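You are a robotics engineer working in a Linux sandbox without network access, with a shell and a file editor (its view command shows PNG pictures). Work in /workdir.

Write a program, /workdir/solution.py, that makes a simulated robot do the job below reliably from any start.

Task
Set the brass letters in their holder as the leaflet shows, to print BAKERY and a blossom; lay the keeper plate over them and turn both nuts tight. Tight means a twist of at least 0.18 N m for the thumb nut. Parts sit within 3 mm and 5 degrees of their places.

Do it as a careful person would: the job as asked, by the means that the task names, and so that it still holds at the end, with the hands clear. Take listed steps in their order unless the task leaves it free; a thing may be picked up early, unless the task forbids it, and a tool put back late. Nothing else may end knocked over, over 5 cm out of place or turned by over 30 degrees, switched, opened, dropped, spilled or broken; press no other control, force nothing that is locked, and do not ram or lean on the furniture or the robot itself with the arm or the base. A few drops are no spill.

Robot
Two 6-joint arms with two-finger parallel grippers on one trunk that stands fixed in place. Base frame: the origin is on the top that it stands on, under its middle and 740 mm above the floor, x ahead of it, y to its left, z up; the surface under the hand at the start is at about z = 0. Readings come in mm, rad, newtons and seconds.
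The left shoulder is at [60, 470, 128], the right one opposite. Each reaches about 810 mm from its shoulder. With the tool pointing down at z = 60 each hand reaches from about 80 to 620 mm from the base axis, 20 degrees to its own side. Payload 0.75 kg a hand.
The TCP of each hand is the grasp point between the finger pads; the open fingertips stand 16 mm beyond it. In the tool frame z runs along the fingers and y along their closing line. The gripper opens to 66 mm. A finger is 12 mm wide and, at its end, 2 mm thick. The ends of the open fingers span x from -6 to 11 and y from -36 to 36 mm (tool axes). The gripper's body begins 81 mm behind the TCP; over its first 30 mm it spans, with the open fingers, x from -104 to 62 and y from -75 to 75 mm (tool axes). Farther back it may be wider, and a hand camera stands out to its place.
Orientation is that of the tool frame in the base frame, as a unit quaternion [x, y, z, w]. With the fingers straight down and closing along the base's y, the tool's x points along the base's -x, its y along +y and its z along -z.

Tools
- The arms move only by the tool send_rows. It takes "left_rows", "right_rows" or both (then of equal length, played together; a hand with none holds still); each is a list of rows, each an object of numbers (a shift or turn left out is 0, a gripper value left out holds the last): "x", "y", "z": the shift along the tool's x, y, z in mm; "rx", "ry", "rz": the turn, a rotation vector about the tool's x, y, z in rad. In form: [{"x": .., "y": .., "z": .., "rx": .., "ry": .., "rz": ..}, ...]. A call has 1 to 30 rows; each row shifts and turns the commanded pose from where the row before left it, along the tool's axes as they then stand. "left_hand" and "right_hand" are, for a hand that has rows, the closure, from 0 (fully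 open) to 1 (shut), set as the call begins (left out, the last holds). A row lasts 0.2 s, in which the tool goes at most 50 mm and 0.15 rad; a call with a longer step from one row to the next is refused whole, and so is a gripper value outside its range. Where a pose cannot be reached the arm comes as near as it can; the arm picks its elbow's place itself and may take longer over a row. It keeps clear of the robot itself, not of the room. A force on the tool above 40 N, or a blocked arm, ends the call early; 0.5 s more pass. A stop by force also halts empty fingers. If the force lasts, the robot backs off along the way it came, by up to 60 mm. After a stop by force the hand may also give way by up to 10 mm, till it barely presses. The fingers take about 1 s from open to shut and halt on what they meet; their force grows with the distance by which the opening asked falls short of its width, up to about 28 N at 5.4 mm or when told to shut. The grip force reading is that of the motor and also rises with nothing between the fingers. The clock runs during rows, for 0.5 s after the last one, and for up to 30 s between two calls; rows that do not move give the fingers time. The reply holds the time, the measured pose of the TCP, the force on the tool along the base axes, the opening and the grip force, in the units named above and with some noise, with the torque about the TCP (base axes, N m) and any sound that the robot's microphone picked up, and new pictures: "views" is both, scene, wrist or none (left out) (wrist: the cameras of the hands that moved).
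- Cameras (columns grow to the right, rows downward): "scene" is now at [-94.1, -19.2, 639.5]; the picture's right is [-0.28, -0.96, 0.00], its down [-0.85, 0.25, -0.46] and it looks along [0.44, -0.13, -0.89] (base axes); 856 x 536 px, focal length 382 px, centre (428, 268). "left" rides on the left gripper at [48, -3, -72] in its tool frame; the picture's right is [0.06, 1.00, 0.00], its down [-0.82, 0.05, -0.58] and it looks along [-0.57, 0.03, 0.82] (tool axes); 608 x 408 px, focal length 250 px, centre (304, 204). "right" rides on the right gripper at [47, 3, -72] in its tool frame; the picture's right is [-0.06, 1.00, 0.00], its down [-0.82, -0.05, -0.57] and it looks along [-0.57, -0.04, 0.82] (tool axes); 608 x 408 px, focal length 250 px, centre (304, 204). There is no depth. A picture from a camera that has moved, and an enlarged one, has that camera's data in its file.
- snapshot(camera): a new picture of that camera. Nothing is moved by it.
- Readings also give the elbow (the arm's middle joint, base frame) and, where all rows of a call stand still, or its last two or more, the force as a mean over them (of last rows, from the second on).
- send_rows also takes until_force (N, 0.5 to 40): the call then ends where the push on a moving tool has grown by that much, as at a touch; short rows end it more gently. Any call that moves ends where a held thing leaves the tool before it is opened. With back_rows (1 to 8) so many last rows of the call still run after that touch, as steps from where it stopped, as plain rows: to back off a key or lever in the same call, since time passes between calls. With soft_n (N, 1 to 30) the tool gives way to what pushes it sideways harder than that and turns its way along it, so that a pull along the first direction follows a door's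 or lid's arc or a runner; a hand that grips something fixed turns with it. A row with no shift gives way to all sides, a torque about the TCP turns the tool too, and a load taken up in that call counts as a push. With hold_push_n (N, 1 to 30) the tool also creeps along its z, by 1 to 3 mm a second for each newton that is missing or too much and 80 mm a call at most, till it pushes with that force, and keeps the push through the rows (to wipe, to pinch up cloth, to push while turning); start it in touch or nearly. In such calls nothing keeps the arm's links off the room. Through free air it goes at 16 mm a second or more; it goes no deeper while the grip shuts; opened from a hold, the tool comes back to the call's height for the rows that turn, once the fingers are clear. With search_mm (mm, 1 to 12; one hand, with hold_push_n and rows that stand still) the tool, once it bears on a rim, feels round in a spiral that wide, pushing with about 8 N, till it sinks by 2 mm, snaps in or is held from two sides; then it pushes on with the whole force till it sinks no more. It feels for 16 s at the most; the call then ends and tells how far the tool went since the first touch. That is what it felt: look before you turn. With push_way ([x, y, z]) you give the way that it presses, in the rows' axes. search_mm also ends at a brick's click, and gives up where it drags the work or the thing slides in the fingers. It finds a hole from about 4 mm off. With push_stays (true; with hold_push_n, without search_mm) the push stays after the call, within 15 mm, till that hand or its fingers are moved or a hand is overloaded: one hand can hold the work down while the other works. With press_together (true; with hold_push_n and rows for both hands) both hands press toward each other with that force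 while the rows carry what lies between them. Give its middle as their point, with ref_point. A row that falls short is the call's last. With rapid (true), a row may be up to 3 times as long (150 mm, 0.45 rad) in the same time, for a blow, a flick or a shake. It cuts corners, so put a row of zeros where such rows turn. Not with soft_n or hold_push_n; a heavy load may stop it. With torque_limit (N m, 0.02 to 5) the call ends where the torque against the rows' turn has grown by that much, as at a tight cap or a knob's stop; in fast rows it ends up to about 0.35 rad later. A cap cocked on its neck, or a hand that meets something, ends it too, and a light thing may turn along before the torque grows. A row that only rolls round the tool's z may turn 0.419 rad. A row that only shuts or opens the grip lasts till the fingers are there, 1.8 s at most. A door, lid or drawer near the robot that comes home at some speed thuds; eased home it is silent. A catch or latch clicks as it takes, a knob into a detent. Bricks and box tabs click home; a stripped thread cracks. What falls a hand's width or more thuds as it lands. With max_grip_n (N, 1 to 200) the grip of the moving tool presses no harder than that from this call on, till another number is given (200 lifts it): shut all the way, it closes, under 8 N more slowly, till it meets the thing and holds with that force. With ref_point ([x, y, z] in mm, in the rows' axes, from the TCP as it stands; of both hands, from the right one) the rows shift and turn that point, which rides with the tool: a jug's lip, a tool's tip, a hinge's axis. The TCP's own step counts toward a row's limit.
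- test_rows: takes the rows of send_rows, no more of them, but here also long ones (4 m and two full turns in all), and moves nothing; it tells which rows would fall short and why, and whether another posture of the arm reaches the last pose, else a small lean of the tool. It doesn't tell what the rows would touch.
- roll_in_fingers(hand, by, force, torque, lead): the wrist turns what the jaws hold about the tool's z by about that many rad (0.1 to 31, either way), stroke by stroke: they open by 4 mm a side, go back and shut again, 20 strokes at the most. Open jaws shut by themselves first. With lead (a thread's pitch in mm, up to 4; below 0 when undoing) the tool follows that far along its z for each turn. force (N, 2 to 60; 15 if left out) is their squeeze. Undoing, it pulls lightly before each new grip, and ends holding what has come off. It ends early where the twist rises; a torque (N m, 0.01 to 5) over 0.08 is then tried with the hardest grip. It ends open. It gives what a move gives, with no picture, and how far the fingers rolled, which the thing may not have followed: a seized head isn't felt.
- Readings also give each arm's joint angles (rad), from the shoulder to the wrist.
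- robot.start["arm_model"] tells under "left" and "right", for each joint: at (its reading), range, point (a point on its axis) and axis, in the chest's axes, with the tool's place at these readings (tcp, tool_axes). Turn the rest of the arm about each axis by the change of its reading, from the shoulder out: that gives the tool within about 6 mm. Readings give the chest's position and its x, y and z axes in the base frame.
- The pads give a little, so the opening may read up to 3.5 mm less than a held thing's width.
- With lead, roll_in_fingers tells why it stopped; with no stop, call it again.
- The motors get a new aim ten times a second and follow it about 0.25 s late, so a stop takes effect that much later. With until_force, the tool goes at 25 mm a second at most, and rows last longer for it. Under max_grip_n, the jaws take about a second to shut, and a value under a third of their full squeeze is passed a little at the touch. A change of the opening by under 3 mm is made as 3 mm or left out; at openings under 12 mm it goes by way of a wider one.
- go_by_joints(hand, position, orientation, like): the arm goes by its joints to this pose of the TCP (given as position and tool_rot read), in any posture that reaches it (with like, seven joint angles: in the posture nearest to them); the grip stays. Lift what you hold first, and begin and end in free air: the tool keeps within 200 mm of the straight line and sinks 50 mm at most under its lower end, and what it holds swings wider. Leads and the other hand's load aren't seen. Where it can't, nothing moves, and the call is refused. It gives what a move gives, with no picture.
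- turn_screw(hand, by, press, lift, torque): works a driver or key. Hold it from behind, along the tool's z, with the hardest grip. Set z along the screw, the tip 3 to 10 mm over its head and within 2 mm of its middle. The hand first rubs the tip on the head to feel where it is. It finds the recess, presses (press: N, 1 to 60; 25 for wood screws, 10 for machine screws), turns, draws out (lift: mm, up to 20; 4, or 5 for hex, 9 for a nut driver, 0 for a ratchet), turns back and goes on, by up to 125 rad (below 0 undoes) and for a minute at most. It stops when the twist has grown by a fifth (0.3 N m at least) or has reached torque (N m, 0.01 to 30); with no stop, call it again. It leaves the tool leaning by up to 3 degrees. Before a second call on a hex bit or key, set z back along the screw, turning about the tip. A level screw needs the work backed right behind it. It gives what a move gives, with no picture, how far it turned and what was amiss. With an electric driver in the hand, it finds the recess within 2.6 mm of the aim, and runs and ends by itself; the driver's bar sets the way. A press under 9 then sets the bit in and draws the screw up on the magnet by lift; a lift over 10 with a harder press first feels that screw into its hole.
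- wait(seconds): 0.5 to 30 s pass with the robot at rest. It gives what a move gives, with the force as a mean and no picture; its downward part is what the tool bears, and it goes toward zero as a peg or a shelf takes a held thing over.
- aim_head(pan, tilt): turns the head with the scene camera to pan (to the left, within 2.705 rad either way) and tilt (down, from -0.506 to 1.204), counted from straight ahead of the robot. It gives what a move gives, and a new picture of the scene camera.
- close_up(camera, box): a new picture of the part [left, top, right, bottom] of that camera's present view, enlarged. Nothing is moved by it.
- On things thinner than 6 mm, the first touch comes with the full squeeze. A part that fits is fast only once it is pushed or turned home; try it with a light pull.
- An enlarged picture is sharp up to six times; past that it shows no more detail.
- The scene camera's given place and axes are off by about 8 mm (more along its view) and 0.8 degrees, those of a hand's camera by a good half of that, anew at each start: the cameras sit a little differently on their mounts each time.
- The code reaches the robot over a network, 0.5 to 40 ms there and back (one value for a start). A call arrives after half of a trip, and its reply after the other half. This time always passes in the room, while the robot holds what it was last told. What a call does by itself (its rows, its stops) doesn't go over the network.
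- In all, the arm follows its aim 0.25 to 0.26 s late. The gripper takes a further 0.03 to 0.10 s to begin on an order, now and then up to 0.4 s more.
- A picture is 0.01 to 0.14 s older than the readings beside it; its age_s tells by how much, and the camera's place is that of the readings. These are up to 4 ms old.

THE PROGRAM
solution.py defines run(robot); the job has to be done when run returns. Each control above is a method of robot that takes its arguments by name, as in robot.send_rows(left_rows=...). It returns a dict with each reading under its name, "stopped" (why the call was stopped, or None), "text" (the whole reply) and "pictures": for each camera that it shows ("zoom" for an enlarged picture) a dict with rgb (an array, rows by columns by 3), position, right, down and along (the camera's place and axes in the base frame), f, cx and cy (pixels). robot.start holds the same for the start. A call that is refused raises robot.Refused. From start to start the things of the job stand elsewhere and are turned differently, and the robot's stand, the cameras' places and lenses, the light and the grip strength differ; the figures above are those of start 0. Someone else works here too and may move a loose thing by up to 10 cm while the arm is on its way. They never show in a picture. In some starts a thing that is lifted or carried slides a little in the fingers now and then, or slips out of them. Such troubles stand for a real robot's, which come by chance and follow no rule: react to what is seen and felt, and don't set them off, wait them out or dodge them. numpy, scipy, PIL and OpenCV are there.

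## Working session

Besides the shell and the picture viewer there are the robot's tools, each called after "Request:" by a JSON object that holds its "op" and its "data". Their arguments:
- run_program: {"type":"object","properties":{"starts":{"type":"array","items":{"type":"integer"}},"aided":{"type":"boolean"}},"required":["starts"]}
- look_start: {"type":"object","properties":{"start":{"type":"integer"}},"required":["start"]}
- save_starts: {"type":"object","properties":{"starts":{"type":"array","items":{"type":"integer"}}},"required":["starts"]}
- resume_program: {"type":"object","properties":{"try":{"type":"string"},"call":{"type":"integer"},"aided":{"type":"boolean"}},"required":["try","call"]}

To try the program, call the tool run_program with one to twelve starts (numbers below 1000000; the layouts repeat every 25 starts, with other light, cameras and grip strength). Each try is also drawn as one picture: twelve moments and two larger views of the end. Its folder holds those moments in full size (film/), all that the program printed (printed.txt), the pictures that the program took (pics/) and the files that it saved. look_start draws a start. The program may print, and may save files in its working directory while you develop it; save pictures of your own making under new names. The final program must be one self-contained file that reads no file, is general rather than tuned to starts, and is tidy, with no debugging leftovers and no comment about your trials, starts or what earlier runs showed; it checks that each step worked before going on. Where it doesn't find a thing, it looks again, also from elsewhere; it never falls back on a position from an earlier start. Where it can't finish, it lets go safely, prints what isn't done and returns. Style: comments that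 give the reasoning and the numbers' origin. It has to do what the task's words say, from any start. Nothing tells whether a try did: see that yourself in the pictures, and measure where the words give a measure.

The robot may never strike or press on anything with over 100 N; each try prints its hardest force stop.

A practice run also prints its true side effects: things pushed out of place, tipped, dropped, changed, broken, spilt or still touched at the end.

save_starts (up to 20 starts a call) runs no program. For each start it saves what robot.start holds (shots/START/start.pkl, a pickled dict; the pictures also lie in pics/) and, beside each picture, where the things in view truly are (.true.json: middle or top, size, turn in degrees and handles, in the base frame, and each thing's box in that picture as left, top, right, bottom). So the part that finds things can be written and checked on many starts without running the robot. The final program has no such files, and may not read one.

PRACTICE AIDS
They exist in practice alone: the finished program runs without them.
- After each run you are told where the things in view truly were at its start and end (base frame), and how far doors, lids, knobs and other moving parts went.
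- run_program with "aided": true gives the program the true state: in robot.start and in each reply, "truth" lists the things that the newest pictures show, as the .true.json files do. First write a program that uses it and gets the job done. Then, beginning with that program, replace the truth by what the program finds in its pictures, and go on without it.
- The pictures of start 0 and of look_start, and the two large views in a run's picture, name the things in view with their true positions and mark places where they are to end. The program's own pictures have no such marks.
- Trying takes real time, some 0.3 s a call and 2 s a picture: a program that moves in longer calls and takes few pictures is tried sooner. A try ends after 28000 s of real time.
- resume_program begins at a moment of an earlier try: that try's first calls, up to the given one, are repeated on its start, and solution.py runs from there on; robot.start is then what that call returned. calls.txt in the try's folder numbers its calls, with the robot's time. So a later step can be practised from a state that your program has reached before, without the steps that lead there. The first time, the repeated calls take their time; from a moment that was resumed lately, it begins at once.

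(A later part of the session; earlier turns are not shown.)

```bash
cd /workdir && cat src/p3_parts.py src/p1_geom.py
```

```text
# ---------------------------------------------------------------------------
# The parts, measured from enlarged pictures. Origins: middle of the underside;
# of the holder, the middle of its top. A set block has the holder's axes.
# ---------------------------------------------------------------------------

# Block width, and the glyph's outlines as seen from above (x right, y up).
GLYPHS = {
    "B": (18.0, "-6.76,-5.78 -7.3,-4.61 -7.5,-3.33 -7.4,-2.01 -6.76,-0.78 -6.03,-0.2 -5.14,0.2 -3.58,0.59 "
          "-5.29,1.76 -6.12,3.04 -6.27,4.31 -6.17,5.24 -5.63,6.42 -4.61,7.2 -2.84,7.74 0,7.84 "
          "7.45,7.84 7.45,6.86 5.49,6.47 5.49,-6.47 7.45,-6.86 7.45,-7.84 -1.76,-7.84 -3.87,-7.5 "
          "-5.59,-6.81 ; -2.5,-6.03 -1.37,-6.42 1.67,-6.42 1.67,-0.24 -1.47,-0.24 -2.94,-1.03 "
          "-3.48,-2.5 -3.43,-4.07 -3.14,-5.19 ; -1.47,1.62 -0.49,1.27 1.67,1.27 1.67,6.42 "
          "-0.78,6.42 -1.57,6.03 -2.06,5.39 -2.3,3.92 -2.01,2.21"),
    "A": (19.85, "-8.38,-7.84 -8.38,-6.86 -7.2,-6.52 -1.71,7.84 1.71,7.84 7.2,-6.52 8.38,-6.86 8.38,-7.84 "
          "3.58,-7.84 3.58,-6.86 5.54,-6.52 4.12,-2.65 -1.67,-2.65 -3.14,-6.52 -1.42,-6.86 "
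          "-1.42,-7.84 ; -1.23,-1.27 3.63,-1.27 1.18,5.34"),
    "K": (21.2, "-9.02,-7.84 -9.02,-6.86 -7.5,-6.47 -0.73,2.11 -5.83,6.47 -7.74,6.86 -7.74,7.84 "
          "-2.25,7.84 -2.25,6.86 -3.53,6.52 3.28,0.49 3.28,6.47 1.27,6.86 1.27,7.84 9.02,7.84 "
          "9.02,6.86 7.06,6.47 7.06,-6.47 9.02,-6.86 9.02,-7.84 1.08,-7.84 1.08,-6.86 3.28,-6.47 "
          "3.28,-1.52 2.01,-0.39 -3.77,-7.84"),
    "E": (17.45, "-7.06,-7.84 -7.2,-3.23 -5.93,-3.23 -5.24,-6.22 1.42,-6.37 1.42,-0.59 -2.5,-0.59 "
          "-2.89,-2.35 -4.12,-2.35 -4.12,2.65 -2.89,2.65 -2.5,0.93 1.42,0.93 1.42,6.42 -4.56,6.32 "
          "-5,3.72 -6.17,3.72 -6.17,7.84 7.2,7.84 7.2,6.86 5.24,6.47 5.24,-6.47 7.2,-6.86 7.2,-7.84"),
    "R": (20.1, "8.38,-7.84 0.73,-7.84 0.73,-6.86 2.74,-6.47 2.74,-1.27 0.93,-1.27 -3.43,-7.84 "
          "-8.57,-7.84 -8.57,-6.86 -6.86,-6.47 -2.84,-0.98 -4.8,0.2 -5.63,1.76 -5.83,2.99 "
          "-5.78,4.46 -5.39,5.54 -4.66,6.42 -3.23,7.25 -0.78,7.84 8.57,7.84 8.57,6.86 6.62,6.47 "
          "6.62,-6.47 8.38,-6.86 ; -0.88,0.49 0.29,0.2 2.74,0.2 2.74,6.42 0.59,6.42 -0.39,6.27 "
          "-1.32,5.83 -1.76,5.24 -2.01,4.41 -2.06,2.69 -1.71,1.32"),
    "Y": (19.7, "-4.56,-7.84 -4.56,-6.86 -2.06,-6.47 -2.06,-1.76 -6.57,6.52 -8.33,6.86 -8.33,7.84 "
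          "-2.79,7.84 -2.79,6.86 -4.66,6.52 -1.27,0.29 2.16,6.52 0.15,6.86 0.15,7.84 8.33,7.84 "
          "8.33,6.86 6.52,6.52 1.81,-1.76 1.81,-6.47 4.31,-6.86 4.31,-7.84"),
    "P": (16.7, "-1.62,-7.84 -1.62,-6.86 0.98,-6.47 0.98,-1.81 -2.89,-1.62 -4.46,-1.13 -5.59,-0.34 "
          "-6.37,0.73 -6.81,2.3 -6.81,4.02 -6.32,5.68 -5,6.96 -2.84,7.69 -0.69,7.84 6.81,7.84 "
          "6.81,6.86 4.8,6.47 4.8,-6.47 6.62,-6.86 6.62,-7.84 ; 0.98,-0.34 0.98,6.42 -0.54,6.42 "
          "-1.67,6.08 -2.35,5.54 -2.74,4.66 -2.89,2.55 -2.6,1.03 -1.91,0.2 -1.08,-0.2"),
    "F": (16.4, "-1.86,-7.84 -1.86,-6.86 0.88,-6.47 0.88,-0.98 -3.04,-0.98 -3.43,-2.74 -4.66,-2.74 "
          "-4.66,2.25 -3.43,2.25 -3.04,0.54 0.88,0.54 0.88,6.42 -5.05,6.32 -5.49,3.72 -6.66,3.72 "
          "-6.66,7.84 6.66,7.84 6.66,6.86 4.7,6.47 4.7,-6.47 6.66,-6.86 6.66,-7.84"),
}
FOOT, BODY = 14.0, 10.6                 # half lengths of a block's foot and body
FOOT_TOP, FACE, RELIEF = 7.2, 21.0, 23.0  # heights of foot, body and glyph
HOLDER_TOP = 21.0                       # above the table
POCKET, DEPTH = (68.95, 14.55), 7.3      # half sides, inside a chamfer of 1 mm
STUD, STUD_TOP = 102.65, 13.1            # the M6 studs stand at x = +-STUD
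PLATE, WINDOW, THICK = (117.6, 24.0), (70.0, 11.8), 5.0  # the keeper
RAIL = (PLATE[1] + WINDOW[1]) / 2       # the middle of the strips beside its window
REST_TOP = 14.0                         # the keeper waits on a wooden rest
NUT_RADIUS, NUT_TOP = 13.05, 10.5


class Part:
    """half: half sides; grip: half widths along x and y where fingers take it; tips: how
    low their tips go; mark: the outline to search for; edges: all that is fitted."""

    def __init__(self, name, half, top, grip, tips, mark, more=()):
        self.name, self.half, self.top, self.grip, self.tips, self.mark = name, half, top, grip, tips, mark
        self.edges = np.concatenate([mark, *more])
        self.body = np.r_[oblong(*half), oblong(*half, top)]
        self.round, self.period = False, 360  # it is the same after a turn by so many degrees
        self.spins, self.handles = range(0, 360, 15), [(0,) * 6]  # how and where it may be taken
        self.spread = [6, 6, 6, 0.05, 0.05, 0.05]  # of a fit in a hand's picture
        self.play = 3.3                 # how far the opening may be from its width: the pads give
        self.solids = [self.body]       # convex pieces that hide what lies behind
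        self.tipped, self.lying = 0, []  # see make_lying()

    def resting(self, T):
        """The turn T, shifted so that the part touches the table over the origin."""
        corners = carry(T, np.concatenate(self.solids))
        return shift(*-corners.mean(0)[:2], -corners[:, 2].min()) @ T


def make_lying(block, edges, spin, angle, next_angle):
    """A block or nut as it lies when spun and then tipped about y, with its top toward +x.
    A turn back by part.tipped brings it to its next stable attitude, at next_angle."""
    T = block.resting(turn(y=angle) @ turn(z=spin))
    solids = [carry(T, solid) for solid in block.solids]
    *half, top = np.abs(np.concatenate(solids)).max(0)
    part = Part(block.name, half, top, half, 5.0, placed(T, edges))
    part.solids, part.spread, part.tipped = solids, block.spread, angle - next_angle
    part.play = 9                       # it is held by its foot or by its body
    return part


def make_block(name, width, loops):
    w = width / 2
    more = [edge(oblong(w, BODY, FACE), ANY, 0.7), edge(oblong(w, FOOT), ANY, 0.7, -UP)]
    for s in (1, -1):
        end, ledge = (0, s, 0), (0, s, 0.3)
        lines = [([(-w, s * y, z), (w, s * y, z)], facing) for y, z, facing in
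                 ((FOOT, 0, end), (FOOT, FOOT_TOP, ledge), (BODY, FOOT_TOP, end), (BODY, FACE, end))]
        lines += [([(s * w, -y, z), (s * w, y, z)], (s, 0, 0)) for y, z in ((FOOT, 0), (BODY, FACE))]
        for x in (w, -w):
            a, b, c, d = ((x, s * y, z) for y, z in ((FOOT, 0), (FOOT, FOOT_TOP), (BODY, FOOT_TOP), (BODY, FACE)))
            lines += [([a, b, c, d], (x, 0, 0)), ([a, b], end), ([c, d], end)]
        more += [edge(line, ANY, 0.7, facing, closed=False) for line, facing in lines]
    mark = np.concatenate([edge(loop, BRIGHT, 0.5) for loop in loops])
    # The fingertips stay 3 mm over its foot, so that they clear the holder.
    part = Part(name, (w, FOOT), RELIEF, (w, BODY), FOOT_TOP + 3.3, mark, more)
    tiers = (w, FOOT, 0, FOOT_TOP), (w, BODY, FOOT_TOP, FACE), (w - 1.5, 8, FACE, RELIEF)
    part.solids = [np.r_[oblong(x, y, low), oblong(x, y, high)] for x, y, low, high in tiers]
    # Dropped, it may land on a side, on an end (drooping, as the foot is longer) or on its glyph.
    side = np.pi / 2
    end = side + np.arctan2(FOOT - BODY, FACE - FOOT_TOP)
    part.lying = [make_lying(part, np.concatenate(more)[::2], *how)
                  for how in ((0, side, 0), (side, end, 0), (side, np.pi, end))]
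    return part


def make_holder():
    a, b = POCKET
    more = [edge(oblong(a + 1, b + 1), ANY, 1.0)]
    for z, rise in ((-1, 0.5), (-DEPTH, 0)):
        corners = oblong(a, b, z)
        for k, inward in enumerate(((1, 0), (0, -1), (-1, 0), (0, 1))):
            more.append(edge(corners[[k, (k + 1) % 4]], ANY, 1.0, (*inward, rise), closed=False))
    more += [edge(oval(2.05, 2.05, STUD_TOP) + (x, 0, 0), ANY, 0.5) for x in (STUD, -STUD)]
    # Its room is that of the wooden jig round it.
    return Part("holder", (140, 38), 0, None, None, edge(oblong(PLATE[0], 26.2), GREY_ON_WOOD, 1.5), more)


def make_keeper():
    mark = np.r_[edge(oblong(*PLATE, THICK), BLUE_BLACK, 1.5), edge(oblong(*WINDOW, THICK)[::-1], BLUE_BLACK, 1.5)]
    part = Part("keeper", PLATE, THICK, PLATE, -2.0, mark)
    # Its walls are black too: where one faces the camera, the outline is that wall's lower edge.
    upper, lower = mark.copy(), placed(shift(z=-THICK), mark)
    wall = np.cross(UP, mark[:, 1])
    upper[:, 3], lower[:, 3] = 0.15 * UP - wall, 0.15 * UP + wall
    holes = [edge(oval(4.05, 4.05, THICK) + (x, 0, 0), ANY, 0.7) for x in (STUD, -STUD)]
    part.edges = np.concatenate([upper, lower, *holes])
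    part.spread[3] = 1e-4               # so narrow that its roll hardly shows
    # If it lies close beside something, it is taken off its middle, or by one rail through the window;
    # on the table with higher fingertips; if it leans, with a hand that leans less.
    part.period, part.spins = 180, (0, 180)
    part.handles = list(itertools.product((0, -25, 25, -50, 50), (0, -RAIL, RAIL), (0, 3), (0, -0.2, 0.2), [0], [0]))
    rail, end = oblong(PLATE[0], (PLATE[1] - WINDOW[1]) / 2), oblong((PLATE[0] - WINDOW[0]) / 2, PLATE[1])
    part.solids = [np.r_[piece, piece + (0, 0, THICK)] + s * (np.array([*PLATE, 0]) - piece.max(0))
                   for piece in (rail, end) for s in (1, -1)]
    return part


def make_nut(kind):
    mark = np.r_[edge(oval(NUT_RADIUS, NUT_RADIUS, NUT_TOP, 24), kind, 1.1),
                 edge(oval(3.3, 3.3, NUT_TOP)[::-1], kind, 0.6)]
    part = Part("nut", (13, 13), NUT_TOP, (13, 13), 3.5, mark)
    part.edges[:, 2] = ANY              # its polished top may mirror the black hand
    part.round, part.period, part.solids = True, 15, [np.r_[oval(13, 13), oval(13, 13, NUT_TOP)]]
    part.spread = [6, 6, 6, 0.02, 0.02, 1e-4]
    part.lying = [make_lying(part, part.edges, 0, np.pi / 2, 0)]  # on its rim
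    return part


def make_lump():
    """Any block or nut that lies askew, and so is taken unseen: it is from 10 to 36 mm wide."""
    part = Part("fallen part", (14, 14), 26, (18, 18), 4.0, np.zeros((0, 4, 3)))
    part.round, part.period, part.play = True, 15, 27
    part.handles = [(0, 0, z, 0, 0, 0) for z in (0, 4, 8)]
    return part


BLOCKS = {name: make_block(name, width, [[[*map(float, p.split(",")), RELIEF] for p in loop.split()]
                                         for loop in text.split(";")])
          for name, (width, text) in GLYPHS.items()}
BLOCKS["blossom"] = make_block("blossom", 20.2, [oval(1.69, 1.69, RELIEF)] + [
    carry(turn(z=k * np.pi / 3) @ shift(5.47), oval(3.04, 2.04, RELIEF)) for k in range(6)])
BLOCKS["blossom"].period = 180
HOLDER, KEEPER, LUMP = make_holder(), make_keeper(), make_lump()
KEEPER_OUTLINE = KEEPER.edges.copy()    # for the head camera, which sees it flat black
KEEPER.edges[:, 2] = ANY                # seen from a hand, at a slant, it may mirror something bright
# Its long edges fit the holder's as well; this outline gives the short ones more weight.
KEEPER_ENDS = KEEPER.edges[(np.abs(KEEPER.edges[:, 1, 0]) < 0.99) | (np.arange(len(KEEPER.edges)) % 4 == 0)]
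NUT, SET_NUT = make_nut(GREY_ON_TABLE), make_nut(BRIGHT)  # on the table, and on the black keeper
STUD_TIP = np.r_[edge(oval(2.05, 2.05, STUD_TOP), ANY, 0.3), edge(oval(3, 3, STUD_TOP - 0.95), ANY, 0.3)]

# The leaflet sets the type mirrored: seen from the robot the glyphs stand
# upright and run from B on the right (the holder's +x) to the blossom on the left.
LINE = [BLOCKS[name] for name in ("B", "A", "K", "E", "R", "Y", "blossom")]


import collections
import contextlib
import itertools

import cv2
import numpy as np
from scipy.spatial.transform import Rotation

# ---------------------------------------------------------------------------
# Poses: 4 x 4 matrices, lengths in mm, angles in rad
# ---------------------------------------------------------------------------

inv, norm = np.linalg.inv, np.linalg.norm
UP = np.array([0.0, 0.0, 1.0])


def pose(p=(0, 0, 0), R=np.eye(3)):
    T = np.eye(4)
    T[:3, :3], T[:3, 3] = R, p
    return T


def shift(x=0.0, y=0.0, z=0.0):
    return pose((x, y, z))


def turn(x=0.0, y=0.0, z=0.0):
    """The pure turn with this rotation vector."""
    return pose(R=cv2.Rodrigues(np.array([x, y, z], float))[0])


def raised(T, by):
    return shift(z=by) @ T


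def nudge(step):
    return shift(*step[:3]) @ turn(*step[3:])


def rotvec(T):
    return Rotation.from_matrix(np.array(T[:3, :3])).as_rotvec()


def carry(T, points):
    return np.asarray(points, float) @ T[:3, :3].T + T[:3, 3]


def heading(T):
    """The turn about the vertical, read off the y axis, which a lean leaves level."""
    return np.arctan2(-T[0, 1], T[1, 1])


def tilt(T):
    return np.arccos(np.clip(T[2, 2], -1, 1))


def wrap(angle):
    return (angle + np.pi) % (2 * np.pi) - np.pi


def blend(A, B, s):
    """The pose at the fraction s of the way from A to B."""
    T = A @ turn(*rotvec(inv(A) @ B) * s)
    T[:3, 3] += (B - A)[:3, 3] * s
    return T


def apart(A, B):
    """The level distance between two poses."""
    return norm((A - B)[:2, 3])


def oblong(a, b, z=0.0):
    """Corners of a rectangle with these half sides, clockwise from above."""
    return np.array([(-a, -b, z), (-a, b, z), (a, b, z), (a, -b, z)], float)


def oval(a, b, z=0.0, n=16):
    t = -np.arange(n) * 2 * np.pi / n
    return np.stack([a * np.cos(t), b * np.sin(t), np.full(n, z)], 1)
```

```bash
cd /workdir && cat src/p5_arm.py; cat build.sh; ls dev; cat inj.sh; sed -n 360,396p runs/089_start194/calls.txt | cut -c1-200
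```

```text
# ---------------------------------------------------------------------------
# The arms
# ---------------------------------------------------------------------------

# Links, as in robot.start["arm_model"].
SHOULDERS = {"left": np.array([60, 470, 128.2]), "right": np.array([60, -470, 128.2])}
UPPER_ARM, FOREARM, HAND = np.array([60.0, 0.0, 300.0]), 300.0, 199.7
STRETCH = 585.0                         # from shoulder to wrist, with the elbow still a little bent
OPEN, TIP = 66.0, 16.0                  # the widest opening; fingertips beyond the TCP
PAD = 4.3                               # the pads' middle along the tool's x
DOWN = turn(x=np.pi)                    # the tool upright, its x along a part's x
CRUISE = 90.0                           # TCP height at which a load clears all on the table

# A finger as its camera sees it, measured from its pad: outline, and a body round it.
FINGER_OUTLINE = np.array([(13.2, 15, -9.5), (8.9, 0.4, 16.3), (-0.2, -0.4, 14.3), (-11.2, 3, -8)])
FINGER = np.array([(x, y, z) for xs, ys, z in (((-0.5, 9), (0, 2), 16), ((-12, 13.2), (0, 15), -9),
                                               ((-25, 20), (4, 40), -45)) for x in xs for y in ys])
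# The gripper's body from above: rail, camera and the overhang behind.
BODY_OUTLINE = [(25, 75), (57, 20), (57, -20), (25, -75), (-25, -75), (-104, -12), (-104, 12), (-25, 75)]
GRIPPER = np.concatenate([edge([(x, y, z) for x, y in BODY_OUTLINE], ANY, 12)[:, 0] for z in (-78, -115)])


def forward(side, q):
    upper, fore = turn(z=q[0]) @ turn(y=q[1]), turn(z=q[0]) @ turn(y=q[1] + q[2])
    wrist = SHOULDERS[side] + carry(upper, UPPER_ARM) + FOREARM * fore[:3, 2]
    return shift(*wrist) @ fore @ turn(z=q[3]) @ turn(y=q[4]) @ turn(z=q[5]) @ shift(z=HAND)


def backward(side, T):
    """The six joint angles for a tool pose, elbow up."""
    wrist = T[:3, 3] - HAND * T[:3, 2] - SHOULDERS[side]
    d, a, b = norm(wrist), norm(UPPER_ARM), FOREARM
    line, waist = np.arccos(wrist[2] / d), np.arctan2(wrist[1], wrist[0])
    upper = line - np.arccos(min(1, (a * a + d * d - b * b) / (2 * a * d))) - np.arctan2(UPPER_ARM[0], UPPER_ARM[2])
    fore = line + np.arccos(min(1, (b * b + d * d - a * a) / (2 * b * d)))
    M = (turn(z=waist) @ turn(y=fore)).T @ T
    return np.array([waist, upper, fore - upper, np.arctan2(M[1, 2], M[0, 2]),
                     np.arccos(M[2, 2]), np.arctan2(M[2, 1], -M[2, 0])])


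def leeway(side, T):
    """How far (mm, a rad counting as 60) the arm is from its full stretch and its joints' limits."""
    q = backward(side, T)
    stretch = norm(T[:3, 3] - HAND * T[:3, 2] - SHOULDERS[side])
    return min(STRETCH - stretch, 60 * min(3.0 - q[2], 1.2 - abs(q[3]), q[4] - 0.35, 2.1 - q[4], 2.9 - abs(q[5])))


def fingers(opening):
    one = FINGER + (0, opening / 2, 0)
    return one, one * (1, -1, 1)


def room(points, boxes):
    """The least distance from the points to the boxes, beyond what each wants left free."""
    return min(norm(np.maximum(np.abs(carry(inv(T), points)) - half, 0), axis=1).min() - free
               for T, half, free in boxes)


class Arm:
    def __init__(self, link, side):
        self.link, self.side = link, side
        self.aim = self.reading()       # the commanded pose
        self.lead = np.zeros(6)         # of the aim over the reading, since the last settle()
        self.leads = []                 # the same for each settle() at this place
        self.errors = []                # where the survey put parts, and how far off the hand found them
        self.bias = np.eye(3)           # from the tool's attitude as read to the true one
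        self.eye = View(link.call("snapshot", camera=side)["pictures"][side])
        self.mount = inv(self.aim) @ self.eye.T
        self.load = self.grip = None    # the part in the hand, and its pose in the tool's axes
        self.source = None              # the tool's pose when it took it
        self.shut = self.calibrated = False

    def reading(self):
        position, quaternion = (self.link.readings[self.side + name] for name in ("_position", "_tool_rot"))
        return pose(position, Rotation.from_quat(quaternion).as_matrix())

    @property
    def tool(self):
        T = self.reading()
        return pose(T[:3, 3], self.bias @ T[:3, :3])

    @property
    def held(self):
        return self.tool @ self.grip

    @property
    def opening(self):
        return self.link.readings[self.side + "_gripper_width"]

    @property
    def lift(self):
        """The force with which the hand pulls upward."""
        return -self.link.readings[self.side + "_ft_force"][2]

    @property
    def elbow(self):
        """The elbow's angle; the arm is straight at 0.2."""
        return self.link.readings[self.side + "_joint angles"][3]

    @property
    def wrist(self):
        """The last joint's roll, clockwise. The left arm's readings are mirrored."""
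        return self.link.readings[self.side + "_joint angles"][6] * (1 if self.side == "right" else -1)

    def expected(self, T):
        """Where this hand will find what the survey puts at T: as far off as it last was there, else as usual."""
        errors = [error for place, error in self.errors if apart(place, T) < 10][-1:]
        return shift(*np.median(errors or [error for _, error in self.errors] or [(0, 0, 0)], 0)) @ T

    def aim_for(self, T):
        return pose(T[:3, 3] + self.lead[:3], turn(*self.lead[3:])[:3, :3] @ self.bias.T @ T[:3, :3])

    def rows(self, aims, stride, sweep=0.14):
        rows, last = [], self.aim
        for aim in aims:
            n = int(max(norm((aim - last)[:3, 3]) / stride, norm(rotvec(inv(last) @ aim)) / sweep)) + 1
            for k in range(n):
                step = inv(blend(last, aim, k / n)) @ blend(last, aim, (k + 1) / n)
                rows.append(dict(zip(("x", "y", "z", "rx", "ry", "rz"), map(float, (*step[:3, 3], *rotvec(step))))))
            last = aim
        return rows

    def send(self, rows, **options):
        """Play the rows; True if the torque limit ended them. Any other early end is trouble."""
        for k in range(0, len(rows), 30):
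            reply = self.link.call("send_rows", **{self.side + "_rows": rows[k:k + 30]}, **options)
            if reply["stopped"]:
                self.aim = self.reading()
                if "torque grew" in reply["stopped"]:
                    return True
                if "left the tool" in reply["stopped"]:
                    self.load = None
                raise Trouble(f"the {self.side} arm {reply['stopped'].split(';')[0]}")
            if "out of reach" in reply["text"]:
                self.aim = self.reading()
                raise Shortfall(f"the {self.side} arm can't reach there")
        return False

    def command(self, aims, stride, **options):
        self.send(self.rows(aims, stride), **options)
        self.aim = aims[-1]

    def move(self, path, stride=30):
        self.command([self.aim_for(T) for T in path], stride)

    def outward(self, near, far):
        """The shift that brings the tool between these distances from its shoulder."""
        out = self.tool[:2, 3] - SHOULDERS[self.side][:2]
        return out * (np.clip(norm(out), near, far) / norm(out) - 1)

    def aloft(self, T):
        """T for a hand that hovers. The robot lets it come within 110 mm of the shoulder's axis at the
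        table, but only 125 mm higher up; so there it keeps back, the way that runs along its pads."""
        along, out = np.cross(T[:3, 1], UP), T[:2, 3] - SHOULDERS[self.side][:2]
        return shift(*along * np.sign(along[:2] @ out) * np.clip(155 - norm(out), 0, 14)) @ T

    def bend(self):
        """The arm may start at full stretch. Drawn in from there, its elbow can run the wrong way into
        its stop; but it shares in a turn of the tool about the wrist, and that starts it the right way."""
        def tip(angle, pull):
            wrist = carry(self.aim, (0, 0, -HAND))
            out = (wrist - SHOULDERS[self.side]) / norm(wrist - SHOULDERS[self.side])
            about = shift(*wrist) @ turn(*angle * np.cross(UP, out)) @ shift(*-wrist)
            self.command([shift(*-pull * out) @ about @ self.aim], 48)

        if self.elbow < 0.15:
            with contextlib.suppress(Shortfall):
                tip(-0.135, -30)        # out of reach, so that it ends straight
        if self.elbow < 0.45:
            tip(0.135, 12)
        if self.elbow < 0.45:
            raise Trouble(f"the {self.side} elbow doesn't bend")

    def fly(self, path, stride=30):
        """Move through free air. If that falls short, ease the joints so that the next move can begin."""
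        try:
            self.move(path, stride)
        except Shortfall:
            self.roll(np.clip(self.wrist, -2.3, 2.3) - self.wrist, 0.3)
            T = self.tool
            easy = shift(*T[:2, 3] + self.outward(220, 480), max(T[2, 3], CRUISE))
            self.move([easy @ turn(z=heading(T @ DOWN)) @ DOWN], 15)
            raise

    def rise(self, by):
        """Straight up; but beside the shoulder, which is wider higher up, a little outward too."""
        self.fly([shift(*np.clip(self.outward(170, np.inf), -12, 12), by) @ self.tool], 15)

    def draw_up(self, by):
        """Lift off something narrow. Shoulder, elbow and wrist reverse, so each is first given twice
        its friction; else they start one by one and swing the tool 5 mm toward the shoulder."""
        start = forward(self.side, backward(self.side, self.aim) + (0, -0.02, -0.022, 0, 0.017, 0))
        self.command([start, raised(start, by)], 6)

    def settle(self, T):
        """Come to T so that it repeats to half a millimetre. Friction leaves each joint
        up to 0.011 rad short of its aim, so all six back off and come in from one side."""
        if self.leads:
            self.lead = np.mean(self.leads[-4:], 0)
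        aim = self.aim_for(T)
        q = backward(self.side, aim)
        back = backward(self.side, raised(aim, 18)) - q
        # The waist swings away from the mast, and the forearm's roll undoes most of that.
        away = np.sign(np.cross(aim[:3, 3] - SHOULDERS[self.side], aim[:3, 3])[2])
        back[[0, 1, 3, 5]] = 0.018 * away, min(back[1], -0.032), -0.035 * away, 0.04
        self.command([forward(self.side, q + back * s) for s in (1, 1, 0.6, 0.3, 0.1, 0, 0)], 20)
        now = self.reading()
        self.lead = np.r_[(self.aim - now)[:3, 3], rotvec(self.aim @ inv(now))]
        self.leads.append(self.lead)

    def set_opening(self, opening):
        self.shut = opening == 0
        self.command([self.aim] * 6, 1, **{self.side + "_hand": float(np.clip(1 - opening / OPEN, 0, 1))})

    def roll(self, angle, step, torque=None, about=0.0):
        """Turn clockwise about the tool's z, or a parallel at x = about; True if this torque (N m) ended it."""
        n = int(abs(angle) / step) + 1
        options = {"torque_limit": torque} if torque else {}
        options.update({"ref_point": [about, 0.0, 0.0]} if about else {})
        stopped = self.send([{"rz": float(angle / n)}] * n, **options)
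        if not stopped:
            self.aim = self.aim @ shift(about) @ turn(z=angle) @ shift(-about)
        return stopped

    def look(self, point, zoom):
        self.eye.T = self.tool @ self.mount
        return self.link.close_up(self.side, self.eye, point, zoom)

    def hidden(self, view, load=True):
        """Mask of what the fingers and their load hide."""
        bodies = [carry(self.tool, finger) for finger in fingers(self.opening)]
        if load and self.load is not None:
            bodies += [carry(self.held, body) for body in self.load.solids]
        return view.cover(bodies)

    def level(self, T, facing=None):
        """T is truly level and, if given, has this heading: the rest is the error of the tool's reading."""
        fix = turn(z=0 if facing is None else wrap(facing - heading(T))) @ turn(*np.cross(T[:3, 2], UP))
        self.bias = fix[:3, :3] @ self.bias
        tcp = shift(*self.tool[:3, 3])
        return tcp @ fix @ inv(tcp) @ T

    def calibrate(self):
        """The camera sits some 3 mm off its given place, and 6 mm along its view: find it from the open fingers."""
        self.set_opening(OPEN)
        view = self.look(carry(self.tool, (4, 0, 10)), 2.1)
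        one = FINGER_OUTLINE + (0, self.opening / 2, 0)
        edges = np.concatenate([edge(line, DARK, step, (0, 0, 0), closed=False)
                                for k, step in enumerate((1, 0.4, 1))
                                for line in (one[k:k + 2][::-1], one[k:k + 2] * (1, -1, 1))])
        # Fitted in the camera's own axes, from guesses that cover three times its usual error.
        edges, spread = placed(inv(self.mount), edges), [4, 4, 8, 0.008, 0.008, 0.008]
        offsets = itertools.product(range(-9, 10, 3), range(-9, 10, 3), range(-20, 21, 5))
        T, quality = best_fit(view, edges, [view.T @ shift(*at) for at in offsets], spread, 1.5, prior=view.T)
        if quality > 0.6:
            self.mount, self.calibrated = self.mount @ inv(T) @ view.T, True

    def route(self, goal, leaflet):
        """The way to the goal: up, out into the open, round the mast, in and down."""
        def clear(T):
            p = T[:3, 3].copy()
            p[2] = max(p[2], CRUISE)
            # The gripper's body, 100 mm behind the TCP, sweeps 106 mm; the leaflet is 55 mm back at its height.
            x, y, _ = carry(inv(leaflet), [p, p - 100 * T[:3, 2]]).T
            p -= leaflet[:3, 1] * max(0, *np.minimum(y + 80, 340 - np.abs(x)))
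            # The table ends some 75 mm behind the mast: a load is not carried along that edge, but away from it.
            ahead = np.clip(1 - p[0] / 100, 0, 0.7), 0
            for _ in range(10):
                for centre, radius in ((SHOULDERS[self.side][:2], 210), (np.zeros(2), 165)):
                    out = p[:2] - centre
                    p[:2] += (out / norm(out) + ahead) * max(0, radius - norm(out))
                wrist = p - HAND * T[:3, 2] - SHOULDERS[self.side]
                p[:2] -= wrist[:2] * max(0, 1 - np.sqrt((STRETCH - 10) ** 2 - wrist[2] ** 2) / norm(wrist[:2]))
            return pose(p, T[:3, :3])

        def facing(T):
            return turn(z=np.arctan2(*(T[:2, 3] - SHOULDERS[self.side][:2])[::-1]))

        start = self.tool
        a, b = clear(start), clear(goal)
        # The wrist can't roll through its stop, where the tool's x faces away from the shoulder.
        rolls = [np.pi - wrist + wrap(heading(T @ DOWN) - heading(facing(T)) + wrist - np.pi)
                 for T, wrist in ((a, self.wrist), (b, backward(self.side, goal)[5]))]
        leans = [turn(z=-heading(T @ DOWN)) @ pose(R=T[:3, :3]) for T in (a, b)]
        middle = []
        for s in np.linspace(0, 1, 2 + int(max(apart(a, b) / 40, abs(rolls[1] - rolls[0]) / 0.14))):
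            at = shift(*(a + (b - a) * s)[:3, 3])
            middle.append(clear(at @ facing(at) @ turn(z=rolls[0] + (rolls[1] - rolls[0]) * s) @ blend(*leans, s)))
        up, down = (self.aloft(raised(T, max(CRUISE - T[2, 3], 0))) for T in (start, goal))
        return [up, *middle, down, goal]

    def reaches(self, goal, leaflet, play):
        """Ask the robot, which guards its own body, about the way there and play mm round its last part."""
        over = self.aloft(raised(goal, max(60 - goal[2, 3], 0)))
        path = self.route(over, leaflet)
        path = path[1:-3:len(path) // 16 + 1] + path[-3:]
        path += [shift(x * play, y * play, -play / 2) @ T @ turn(z=(x + y) * play / 140)
                 for T in (over, goal) for x, y in ((1, 0), (0, 1), (-1, 0), (0, -1))]
        rows = self.rows([self.aim_for(T) for T in path], 4000, np.pi)
        return "fall short" not in self.link.call("test_rows", **{self.side + "_rows": rows})["text"]
#!/bin/bash
# ./build.sh [dev]
cd /workdir
python3 - "$@" <<'PY'
import glob,sys
parts=[open(f).read().strip('\n') for f in sorted(glob.glob('src/p*.py'))]
s=parts[0]+'\n\n'+'\n\n\n'.join(parts[1:])+'\n'
for a in sys.argv[1:]: s+=open('dev/debug.py' if a=='dev' else a).read()
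open('solution.py','w').write(s)
compile(s,'solution.py','exec'); print(len(s.split('\n')),'lines')
PY
an2.py
blk0.pkl
bundle.py
c1.py
cal.pkl
debug.py
drift.py
e1.py
e2.py
e3.py
e4.py
e5.py
e6.py
err.py
exb.py
exb2.py
exc.py
exd.py
exe.py
exk.py
exk2.py
exk3.py
exk4.py
explib.py
fb.py
fb2.py
fb3.py
fb4.py
fb5.py
geo1.py
geo10.py
geo11.py
geo12.py
geo13.py
geo14.py
geo2.py
geo3.py
geo4.py
geo5.py
geo6.py
geo7.py
geo7b.py
geo8.py
geo9.py
geo9b.py
glyph0.pkl
glyph_table.txt
glyphs.py
hold0.pkl
hold1.pkl
inj.py
k1.py
k2.py
kfit.py
kin.py
lay.py
lib.py
m1.py
n1.py
n2.py
n3.py
n4.py
qs.py
rear.py
roll.pkl
sheet.py
strip.py
sub.py
sv.py
t1.pkl
t1.py
t2.py
t3.py
t4.py
t5.py
t6.py
t7.py
t8.py
vcore.py
#!/bin/bash
# ./inj.sh '[("keeper",5)]' '["keeper"]' ['stop expr']
echo "
DROPS=$1; WATCH=$2; STOP=lambda s: ${3:-False}" > /tmp/drops.py; ./build.sh dev dev/inj.py /tmp/drops.py
360 577.5 s send_rows
361 578.7 s send_rows
362 584.0 s send_rows
363 586.1 s send_rows
364 587.1 s aim_head
365 588.9 s close_up
366 589.2 s close_up
367 589.5 s test_rows
368 594.5 s send_rows
369 596.2 s send_rows
370 598.1 s send_rows
371 598.1 s close_up
372 601.4 s send_rows
373 601.4 s close_up
374 602.3 s send_rows
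375 604.5 s send_rows
376 605.8 s send_rows
377 605.8 s close_up
378 609.8 s send_rows
379 611.7 s send_rows
380 611.7 s close_up
381 611.8 s close_up
382 614.0 s send_rows
383 614.0 s close_up
384 614.1 s close_up
385 616.4 s send_rows
386 616.5 s close_up
387 618.4 s send_rows
388 618.4 s close_up
389 620.5 s send_rows
390 622.4 s send_rows
391 623.5 s send_rows
392 627.7 s send_rows
393 629.8 s send_rows
394 630.8 s aim_head
395 632.7 s close_up
396 632.9 s close_up
```

```bash
cd /workdir && ls runs/089_start194/pics | tail -90 | head -50; cat dev/debug.py; cat dev/inj.py; cat dev/sheet.py
```

```text
449_zoom.json
449_zoom.png
450_zoom.json
450_zoom.png
451_zoom.json
451_zoom.png
452_zoom.json
452_zoom.png
453_scene.json
453_scene.png
454_zoom.json
454_zoom.png
455_zoom.json
455_zoom.png
456_zoom.json
456_zoom.png
457_zoom.json
457_zoom.png
458_scene.json
458_scene.png
459_zoom.json
459_zoom.png
460_zoom.json
460_zoom.png
461_zoom.json
461_zoom.png
462_zoom.json
462_zoom.png
463_zoom.json
463_zoom.png
464_zoom.json
464_zoom.png
465_scene.json
465_scene.png
466_zoom.json
466_zoom.png
467_zoom.json
467_zoom.png
468_zoom.json
468_zoom.png
469_zoom.json
469_zoom.png
470_scene.json
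470_scene.png
471_zoom.json
471_zoom.png
472_zoom.json
472_zoom.png
473_zoom.json
473_zoom.png


# ===== dev-only instrumentation =====
import sys, time, traceback, pickle
np.set_printoptions(precision=1, suppress=True, linewidth=220)
_LOG = open("log.txt", "w"); _J = {}; _RAW = True; _N = [0, 0]
def log(*a):
    j = _J.get("j"); print(f"[{_N[1]} t{j.link.readings['t']:.0f}]" if j else "", *a, file=_LOG); _LOG.flush()
def fmt(T): return f"{T[:3,3]} r{np.degrees(rotvec(T))}"
def ypr(T): return f"{T[:3,3]} h{np.degrees(heading(T)):.1f} tilt{np.degrees(np.cross(UP,T[:3,2]))[:2]}"
_fit = fit
def fit(view, edges, T, spread, slack, hidden=None, prior=None):
    R, q = _fit(view, edges, T, spread, slack, hidden, prior)
    who = sys._getframe(1).f_code.co_name
    if who not in ("<genexpr>", "calibrate", "identify", "inspect_holder", "find_keeper"):
        _N[0] += 1
        k = 2; im = cv2.resize(view.rgb[..., ::-1], None, fx=k, fy=k, interpolation=cv2.INTER_CUBIC)
        c = crossings(view, edges, R, 2, hidden)
        if c is not None:
            for (u, v), ok in zip(c[1], (c[4] * (np.abs(c[3]) < 1.3)).max(1) > 0.25):
                cv2.circle(im, (int((u + .5) * k), int((v + .5) * k)), 1, (255, 0, 0) if ok else (0, 0, 255), -1)
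        cv2.putText(im, f"{_N[0]} {who} q{q:.2f}", (5, 25), 0, 0.9, (255, 255, 255), 2)
        cv2.imwrite(f"f{_N[0]:03d}.jpg", im, [1, 80])
        pickle.dump((dict(rgb=cv2.imencode(".png", view.rgb)[1], position=view.T[:3, 3], right=view.T[:3, 0], down=view.T[:3, 1], along=view.T[:3, 2], f=view.f, cx=view.centre[0] + .5, cy=view.centre[1] + .5), edges.astype(np.float32), T, spread, slack, None if hidden is None else cv2.imencode(".png", hidden)[1], who), open(f"f{_N[0]:03d}.pkl", "wb")) if _RAW else None
        log(f"  fit{_N[0]} {who} q{q:.2f} d {fmt(inv(T) @ R)}")
    return R, q
_best_fit = best_fit
def best_fit(view, edges, guesses, *a, **k):
    if sys._getframe(1).f_code.co_name != "sight_holder": return _best_fit(view, edges, guesses, *a, **k)
    def sight_holder(T): return fit(view, edges, T, *a, **k)
    return sight_holder(max(guesses, key=lambda T: _fit(view, edges, T, *a, **k)[1]) if len(guesses) > 1 else guesses[0])
_search = search
def search(view, mark, T, reach, scale, angles):
    R, s = _search(view, mark, T, reach, scale, angles)
    who = sys._getframe(1).f_code.co_name
    if who not in ("<listcomp>", "identify", "calibrate", "inspect_holder", "find_keeper"): log(f"  search {who} s{s:.2f} d {fmt(inv(T) @ R)}")
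    return R, s
def _wrap(cls, name, after=None, before=None):
    f = getattr(cls, name)
    def g(self, *a, **k):
        if before: before(self, *a, **k)
        r = f(self, *a, **k)
        if after: after(self, r, *a, **k)
        return r
    setattr(cls, name, g)
def _count(s, r, name, **k):
    _N[1] += 1
    if name not in ("test_rows", "close_up", "aim_head", "send_rows", "snapshot", "wait") or r.get("stopped") or "sound" in r["text"] or "heard" in r["text"] or "out of reach" in r["text"] or k.keys() & {"search_mm", "hold_push_n"}:
        log("  reply", name, {a: b for a, b in k.items() if "rows" not in a}, "|", " ".join(l for l in r["text"].split("\n") if not l.startswith(("left_", "right_", "chest", "head", "t:")))[:500])
_wrap(Link, "call", _count)
def _F(s): return np.array(s.link.readings[s.side + "_ft_force"])
_wrap(Arm, "settle", lambda s, r, T: log(f" settle {s.side} {T[:3,3]} err {(s.tool-T)[:3,3]} r{np.degrees(rotvec(s.tool@inv(T)))} lead {s.lead[:3]} F{_F(s)}"))
_wrap(Arm, "move", lambda s, r, p, *a: log(f" move {s.side} {p[-1][:3,3]} err {(s.tool-p[-1])[:3,3]} r{np.degrees(rotvec(s.tool@inv(p[-1])))} F{_F(s)}"))
_wrap(Arm, "set_opening", lambda s, r, w: log(f" opening {w:.1f} -> {s.opening} f{s.link.readings[s.side+'_finger_force']}"))
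_wrap(Arm, "calibrate", lambda s, r: log(f"calibrate {s.side} {s.calibrated} {s.mount[:3,3]}"))
_wrap(Arm, "level", lambda s, r, T, *a: log(f"  level {ypr(r)} bias {np.degrees(rotvec(s.bias))}" + (f" load {fmt(inv(r)@s.tool@s.grip)}" if s.load else "")))
_wrap(Job, "check_grip", lambda s, r, arm, *a, **k: log(f"  grip {fmt(DOWN@arm.grip)} w{arm.opening}"))
_wrap(Job, "pick", before=lambda s, arm, part, T, hold: log(f"PICK {arm.side} {part.name} {ypr(T)} hold {fmt(hold@DOWN)}"))
_wrap(Job, "put_down", before=lambda s, arm, T, *a: log(f"PUT {arm.side} {'source' if T is None else ypr(T)}"))
_wrap(Arm, "roll", lambda s, r, a, st, t=None, about=0: log(f"NUT tw{t or 0:.2f}{'+' if r else '-'}" if about else f"  roll {a:.2f} {r} {s.tool[:3,3]} M{np.array(s.link.readings[s.side+'_torque'])*100}"))
_wrap(Arm, "reaches", lambda s, r, g, l, p: None if r else log(f"  noreach {s.side} {ypr(g@DOWN)} {p} {s.link.readings['text'][-110:]}"))
_wrap(Job, "observe", lambda s, r, arm, h, first=False, down=False: log(f"DOWN {(inv(r)@arm.tool@arm.grip)[:3,3] - slot(s.scene.seated, arm.load)[:3,3]}") if down and arm.load is not KEEPER and (inv(r)@arm.tool@arm.grip)[2,3] < 2 else log(f"DOWN {np.r_[(inv(r)@arm.tool@arm.grip)[:3,3], np.degrees(rotvec(inv(r)@arm.tool@arm.grip))]}") if arm.load is KEEPER and (inv(r)@arm.tool@arm.grip)[2,3] < 15.5 else None)

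def _sv(s, r, *a):
    log(f"SURVEY holder {ypr(s.holder)} keeper {None if s.keeper is None else ypr(s.keeper)} cov {s.covered} nuts {[(inv(s.holder)@T)[:3,3] for T in s.nuts.values()]} leaflet {ypr(s.leaflet)}")
    log("   seated", " ".join(f"{p.name[:2]}:{T[0,3]-slot(s.seated[:i],p)[0,3]:.2f},{T[1,3]:.1f},{np.degrees(heading(T)):.1f}" for i, (p, T) in enumerate(s.seated)))
    log("   loose", " ".join(f"{t.part.name[:3] if t.part else '?'}:{t.T[0,3]:.0f},{t.T[1,3]:.0f},{np.degrees(heading(t.T)):.0f}" for t in s.loose))
_wrap(Scene, "survey", _sv)
_tinit = Trouble.__init__
def _ti(s, *a): log("TROUBLE", *a); _tinit(s, *a)
Trouble.__init__ = _ti
def run(robot):
    j = _J["j"] = Job(robot); t0 = time.process_time()
    try: j.run()
    except SystemExit: pass
    except Exception: traceback.print_exc(file=sys.stdout); traceback.print_exc(file=_LOG)
    log("END cpu", time.process_time() - t0)
_wrap(Job, "catches", lambda s, r, arm, tip: log(f"NUT catch {r}"))
_wrap(Arm, "command", lambda s, r, aims, *a, **k: log(f"  pull {s.tool[:3,3]} F{_F(s)}") if sys._getframe(2).f_code.co_name == "stays" else None)
_wrap(Scene, "seek", lambda s, r, w: log(f"NUT seek {w.name} {r and ypr(r.T)}"))
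_wrap(Scene, "find_fallen", lambda s, r, w: log(f"NUT seek fallen {w.name} " + (f"{r.part.name} tipped {r.part.tipped:.2f} {ypr(r.T)}" if r else "none")))
_wrap(Job, "sight_stud", lambda s, r, arm, h, x: log(f"NUT tip {r[:3,3]}"))

# ===== dev-only: injected slip-outs =====
_DIRECT = [False]; _send = Arm.send; _ROWS = [0]
def _isend(self, rows, **o):
    if self.load is None or not DROPS or DROPS[0][0] not in (self.load.name, "*") or self.load.tipped or o:
        _ROWS[0] = 0 if self.load is None else _ROWS[0]
        return _send(self, rows, **o)
    n = DROPS[0][1] - _ROWS[0]
    if n >= len(rows):
        _ROWS[0] += len(rows); return _send(self, rows, **o)
    _send(self, rows[:n]); DROPS.pop(0); _ROWS[0] = 0
    _LAST["name"] = "@" + self.load.name.lower() + " "
    log(f"NUT DROP {self.load.name} at {self.held[:3,3]}")
    self.link.call("send_rows", **{self.side + "_rows": (rows[n:n + 2] + [{}] * 2), self.side + "_hand": float(1 - (self.opening + 5) / OPEN)})
    self.aim = self.reading(); self.load = None
    raise Trouble("dropped")
Arm.send = _isend

_bf = best_fit
def best_fit(view, edges, guesses, *a, **k):
    R, q = _bf(view, edges, guesses, *a, **k)
    if sys._getframe(1).f_code.co_name == "examine_keeper":
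        fit(view, edges, R, *a, **k); log(f"TRUTH examine fit{_N[0]} q{q:.2f} {ypr(R)}")
    return R, q

_wrap(Job, "pick", before=lambda s, arm, part, T, hold: _DIRECT.__setitem__(0, sys._getframe(2).f_locals.get("direct", True)))
def _stop(s, *a):
    if STOP(s): raise SystemExit
STOP = lambda s: False
_wrap(Job, "step", before=_stop)
_LAST = {}
def _tr(s, r, *a):
    t = s.link.readings.get("truth") or []
    out = []
    for x in t:
        if _LAST.get("name") and _LAST["name"] in x["name"].replace("letter ", "@").replace("blossom", "@blossom").replace("thumb ", "@").replace("keeper p", "@keeper p") + " ": out.append(f"{x['centre']} y{x.get('yaw')} t{x.get('tilt')}")
    if out: log("TRUTH", "; ".join(out)); _LAST.clear()
_wrap(Scene, "look", _tr)

_run = run
def run(robot):
    global DROPS
    if DROPS == "random":
        import random
        rng = random.Random(int(abs(robot.start["right_position"][0]) * 10 + abs(robot.start["left_position"][1]) * 1000) + SEED)
        DROPS = [(n, rng.choice(ROWS)) for n in NAMES]
        log("TRUTH plan", DROPS)
    _run(robot)

_approach = Job.approach
AIMED = []
def _iapproach(self, arm, place):
    if AIMED and AIMED[0] == arm.load.name:
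        import random
        AIMED.pop(0); rng = random.Random(int(self.link.readings["t"] * 10) + SEED)
        base = self.scene.keeper if rng.random() < 0.3 else self.scene.holder
        at = shift(*carry(base, (rng.uniform(-110, 110), rng.uniform(-50, 50), 0))[:2], rng.uniform(48, 62)) @ turn(z=heading(self.scene.holder) + rng.uniform(-.6, .6))
        self.travel(arm, at @ inv(arm.grip))
        _LAST["name"] = "@" + arm.load.name.lower() + " "
        log(f"NUT DROP {arm.load.name} at {arm.held[:3,3]} in holder {carry(inv(self.scene.holder), arm.held[:3,3])[:2]}")
        self.link.call("send_rows", **{arm.side + "_rows": [{}] * 3, arm.side + "_hand": float(1 - (arm.opening + 6) / OPEN)})
        arm.aim = arm.reading(); arm.load = None
        raise Trouble("dropped")
    return _approach(self, arm, place)
Job.approach = _iapproach
import sys,cv2,glob,numpy as np
d=sys.argv[1]; ks=sys.argv[2:]
ims=[]
for k in ks:
    f=glob.glob(f'runs/{d}/pics/{int(k):03d}_*.png')[0]
    im=cv2.resize(cv2.imread(f),(426,280),interpolation=cv2.INTER_AREA); cv2.putText(im,k,(5,22),0,0.7,(0,255,255),2); ims.append(im)
while len(ims)%3: ims.append(ims[0]*0)
cv2.imwrite('pics/a.png',np.vstack([np.hstack(ims[i:i+3]) for i in range(0,len(ims),3)]))
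```

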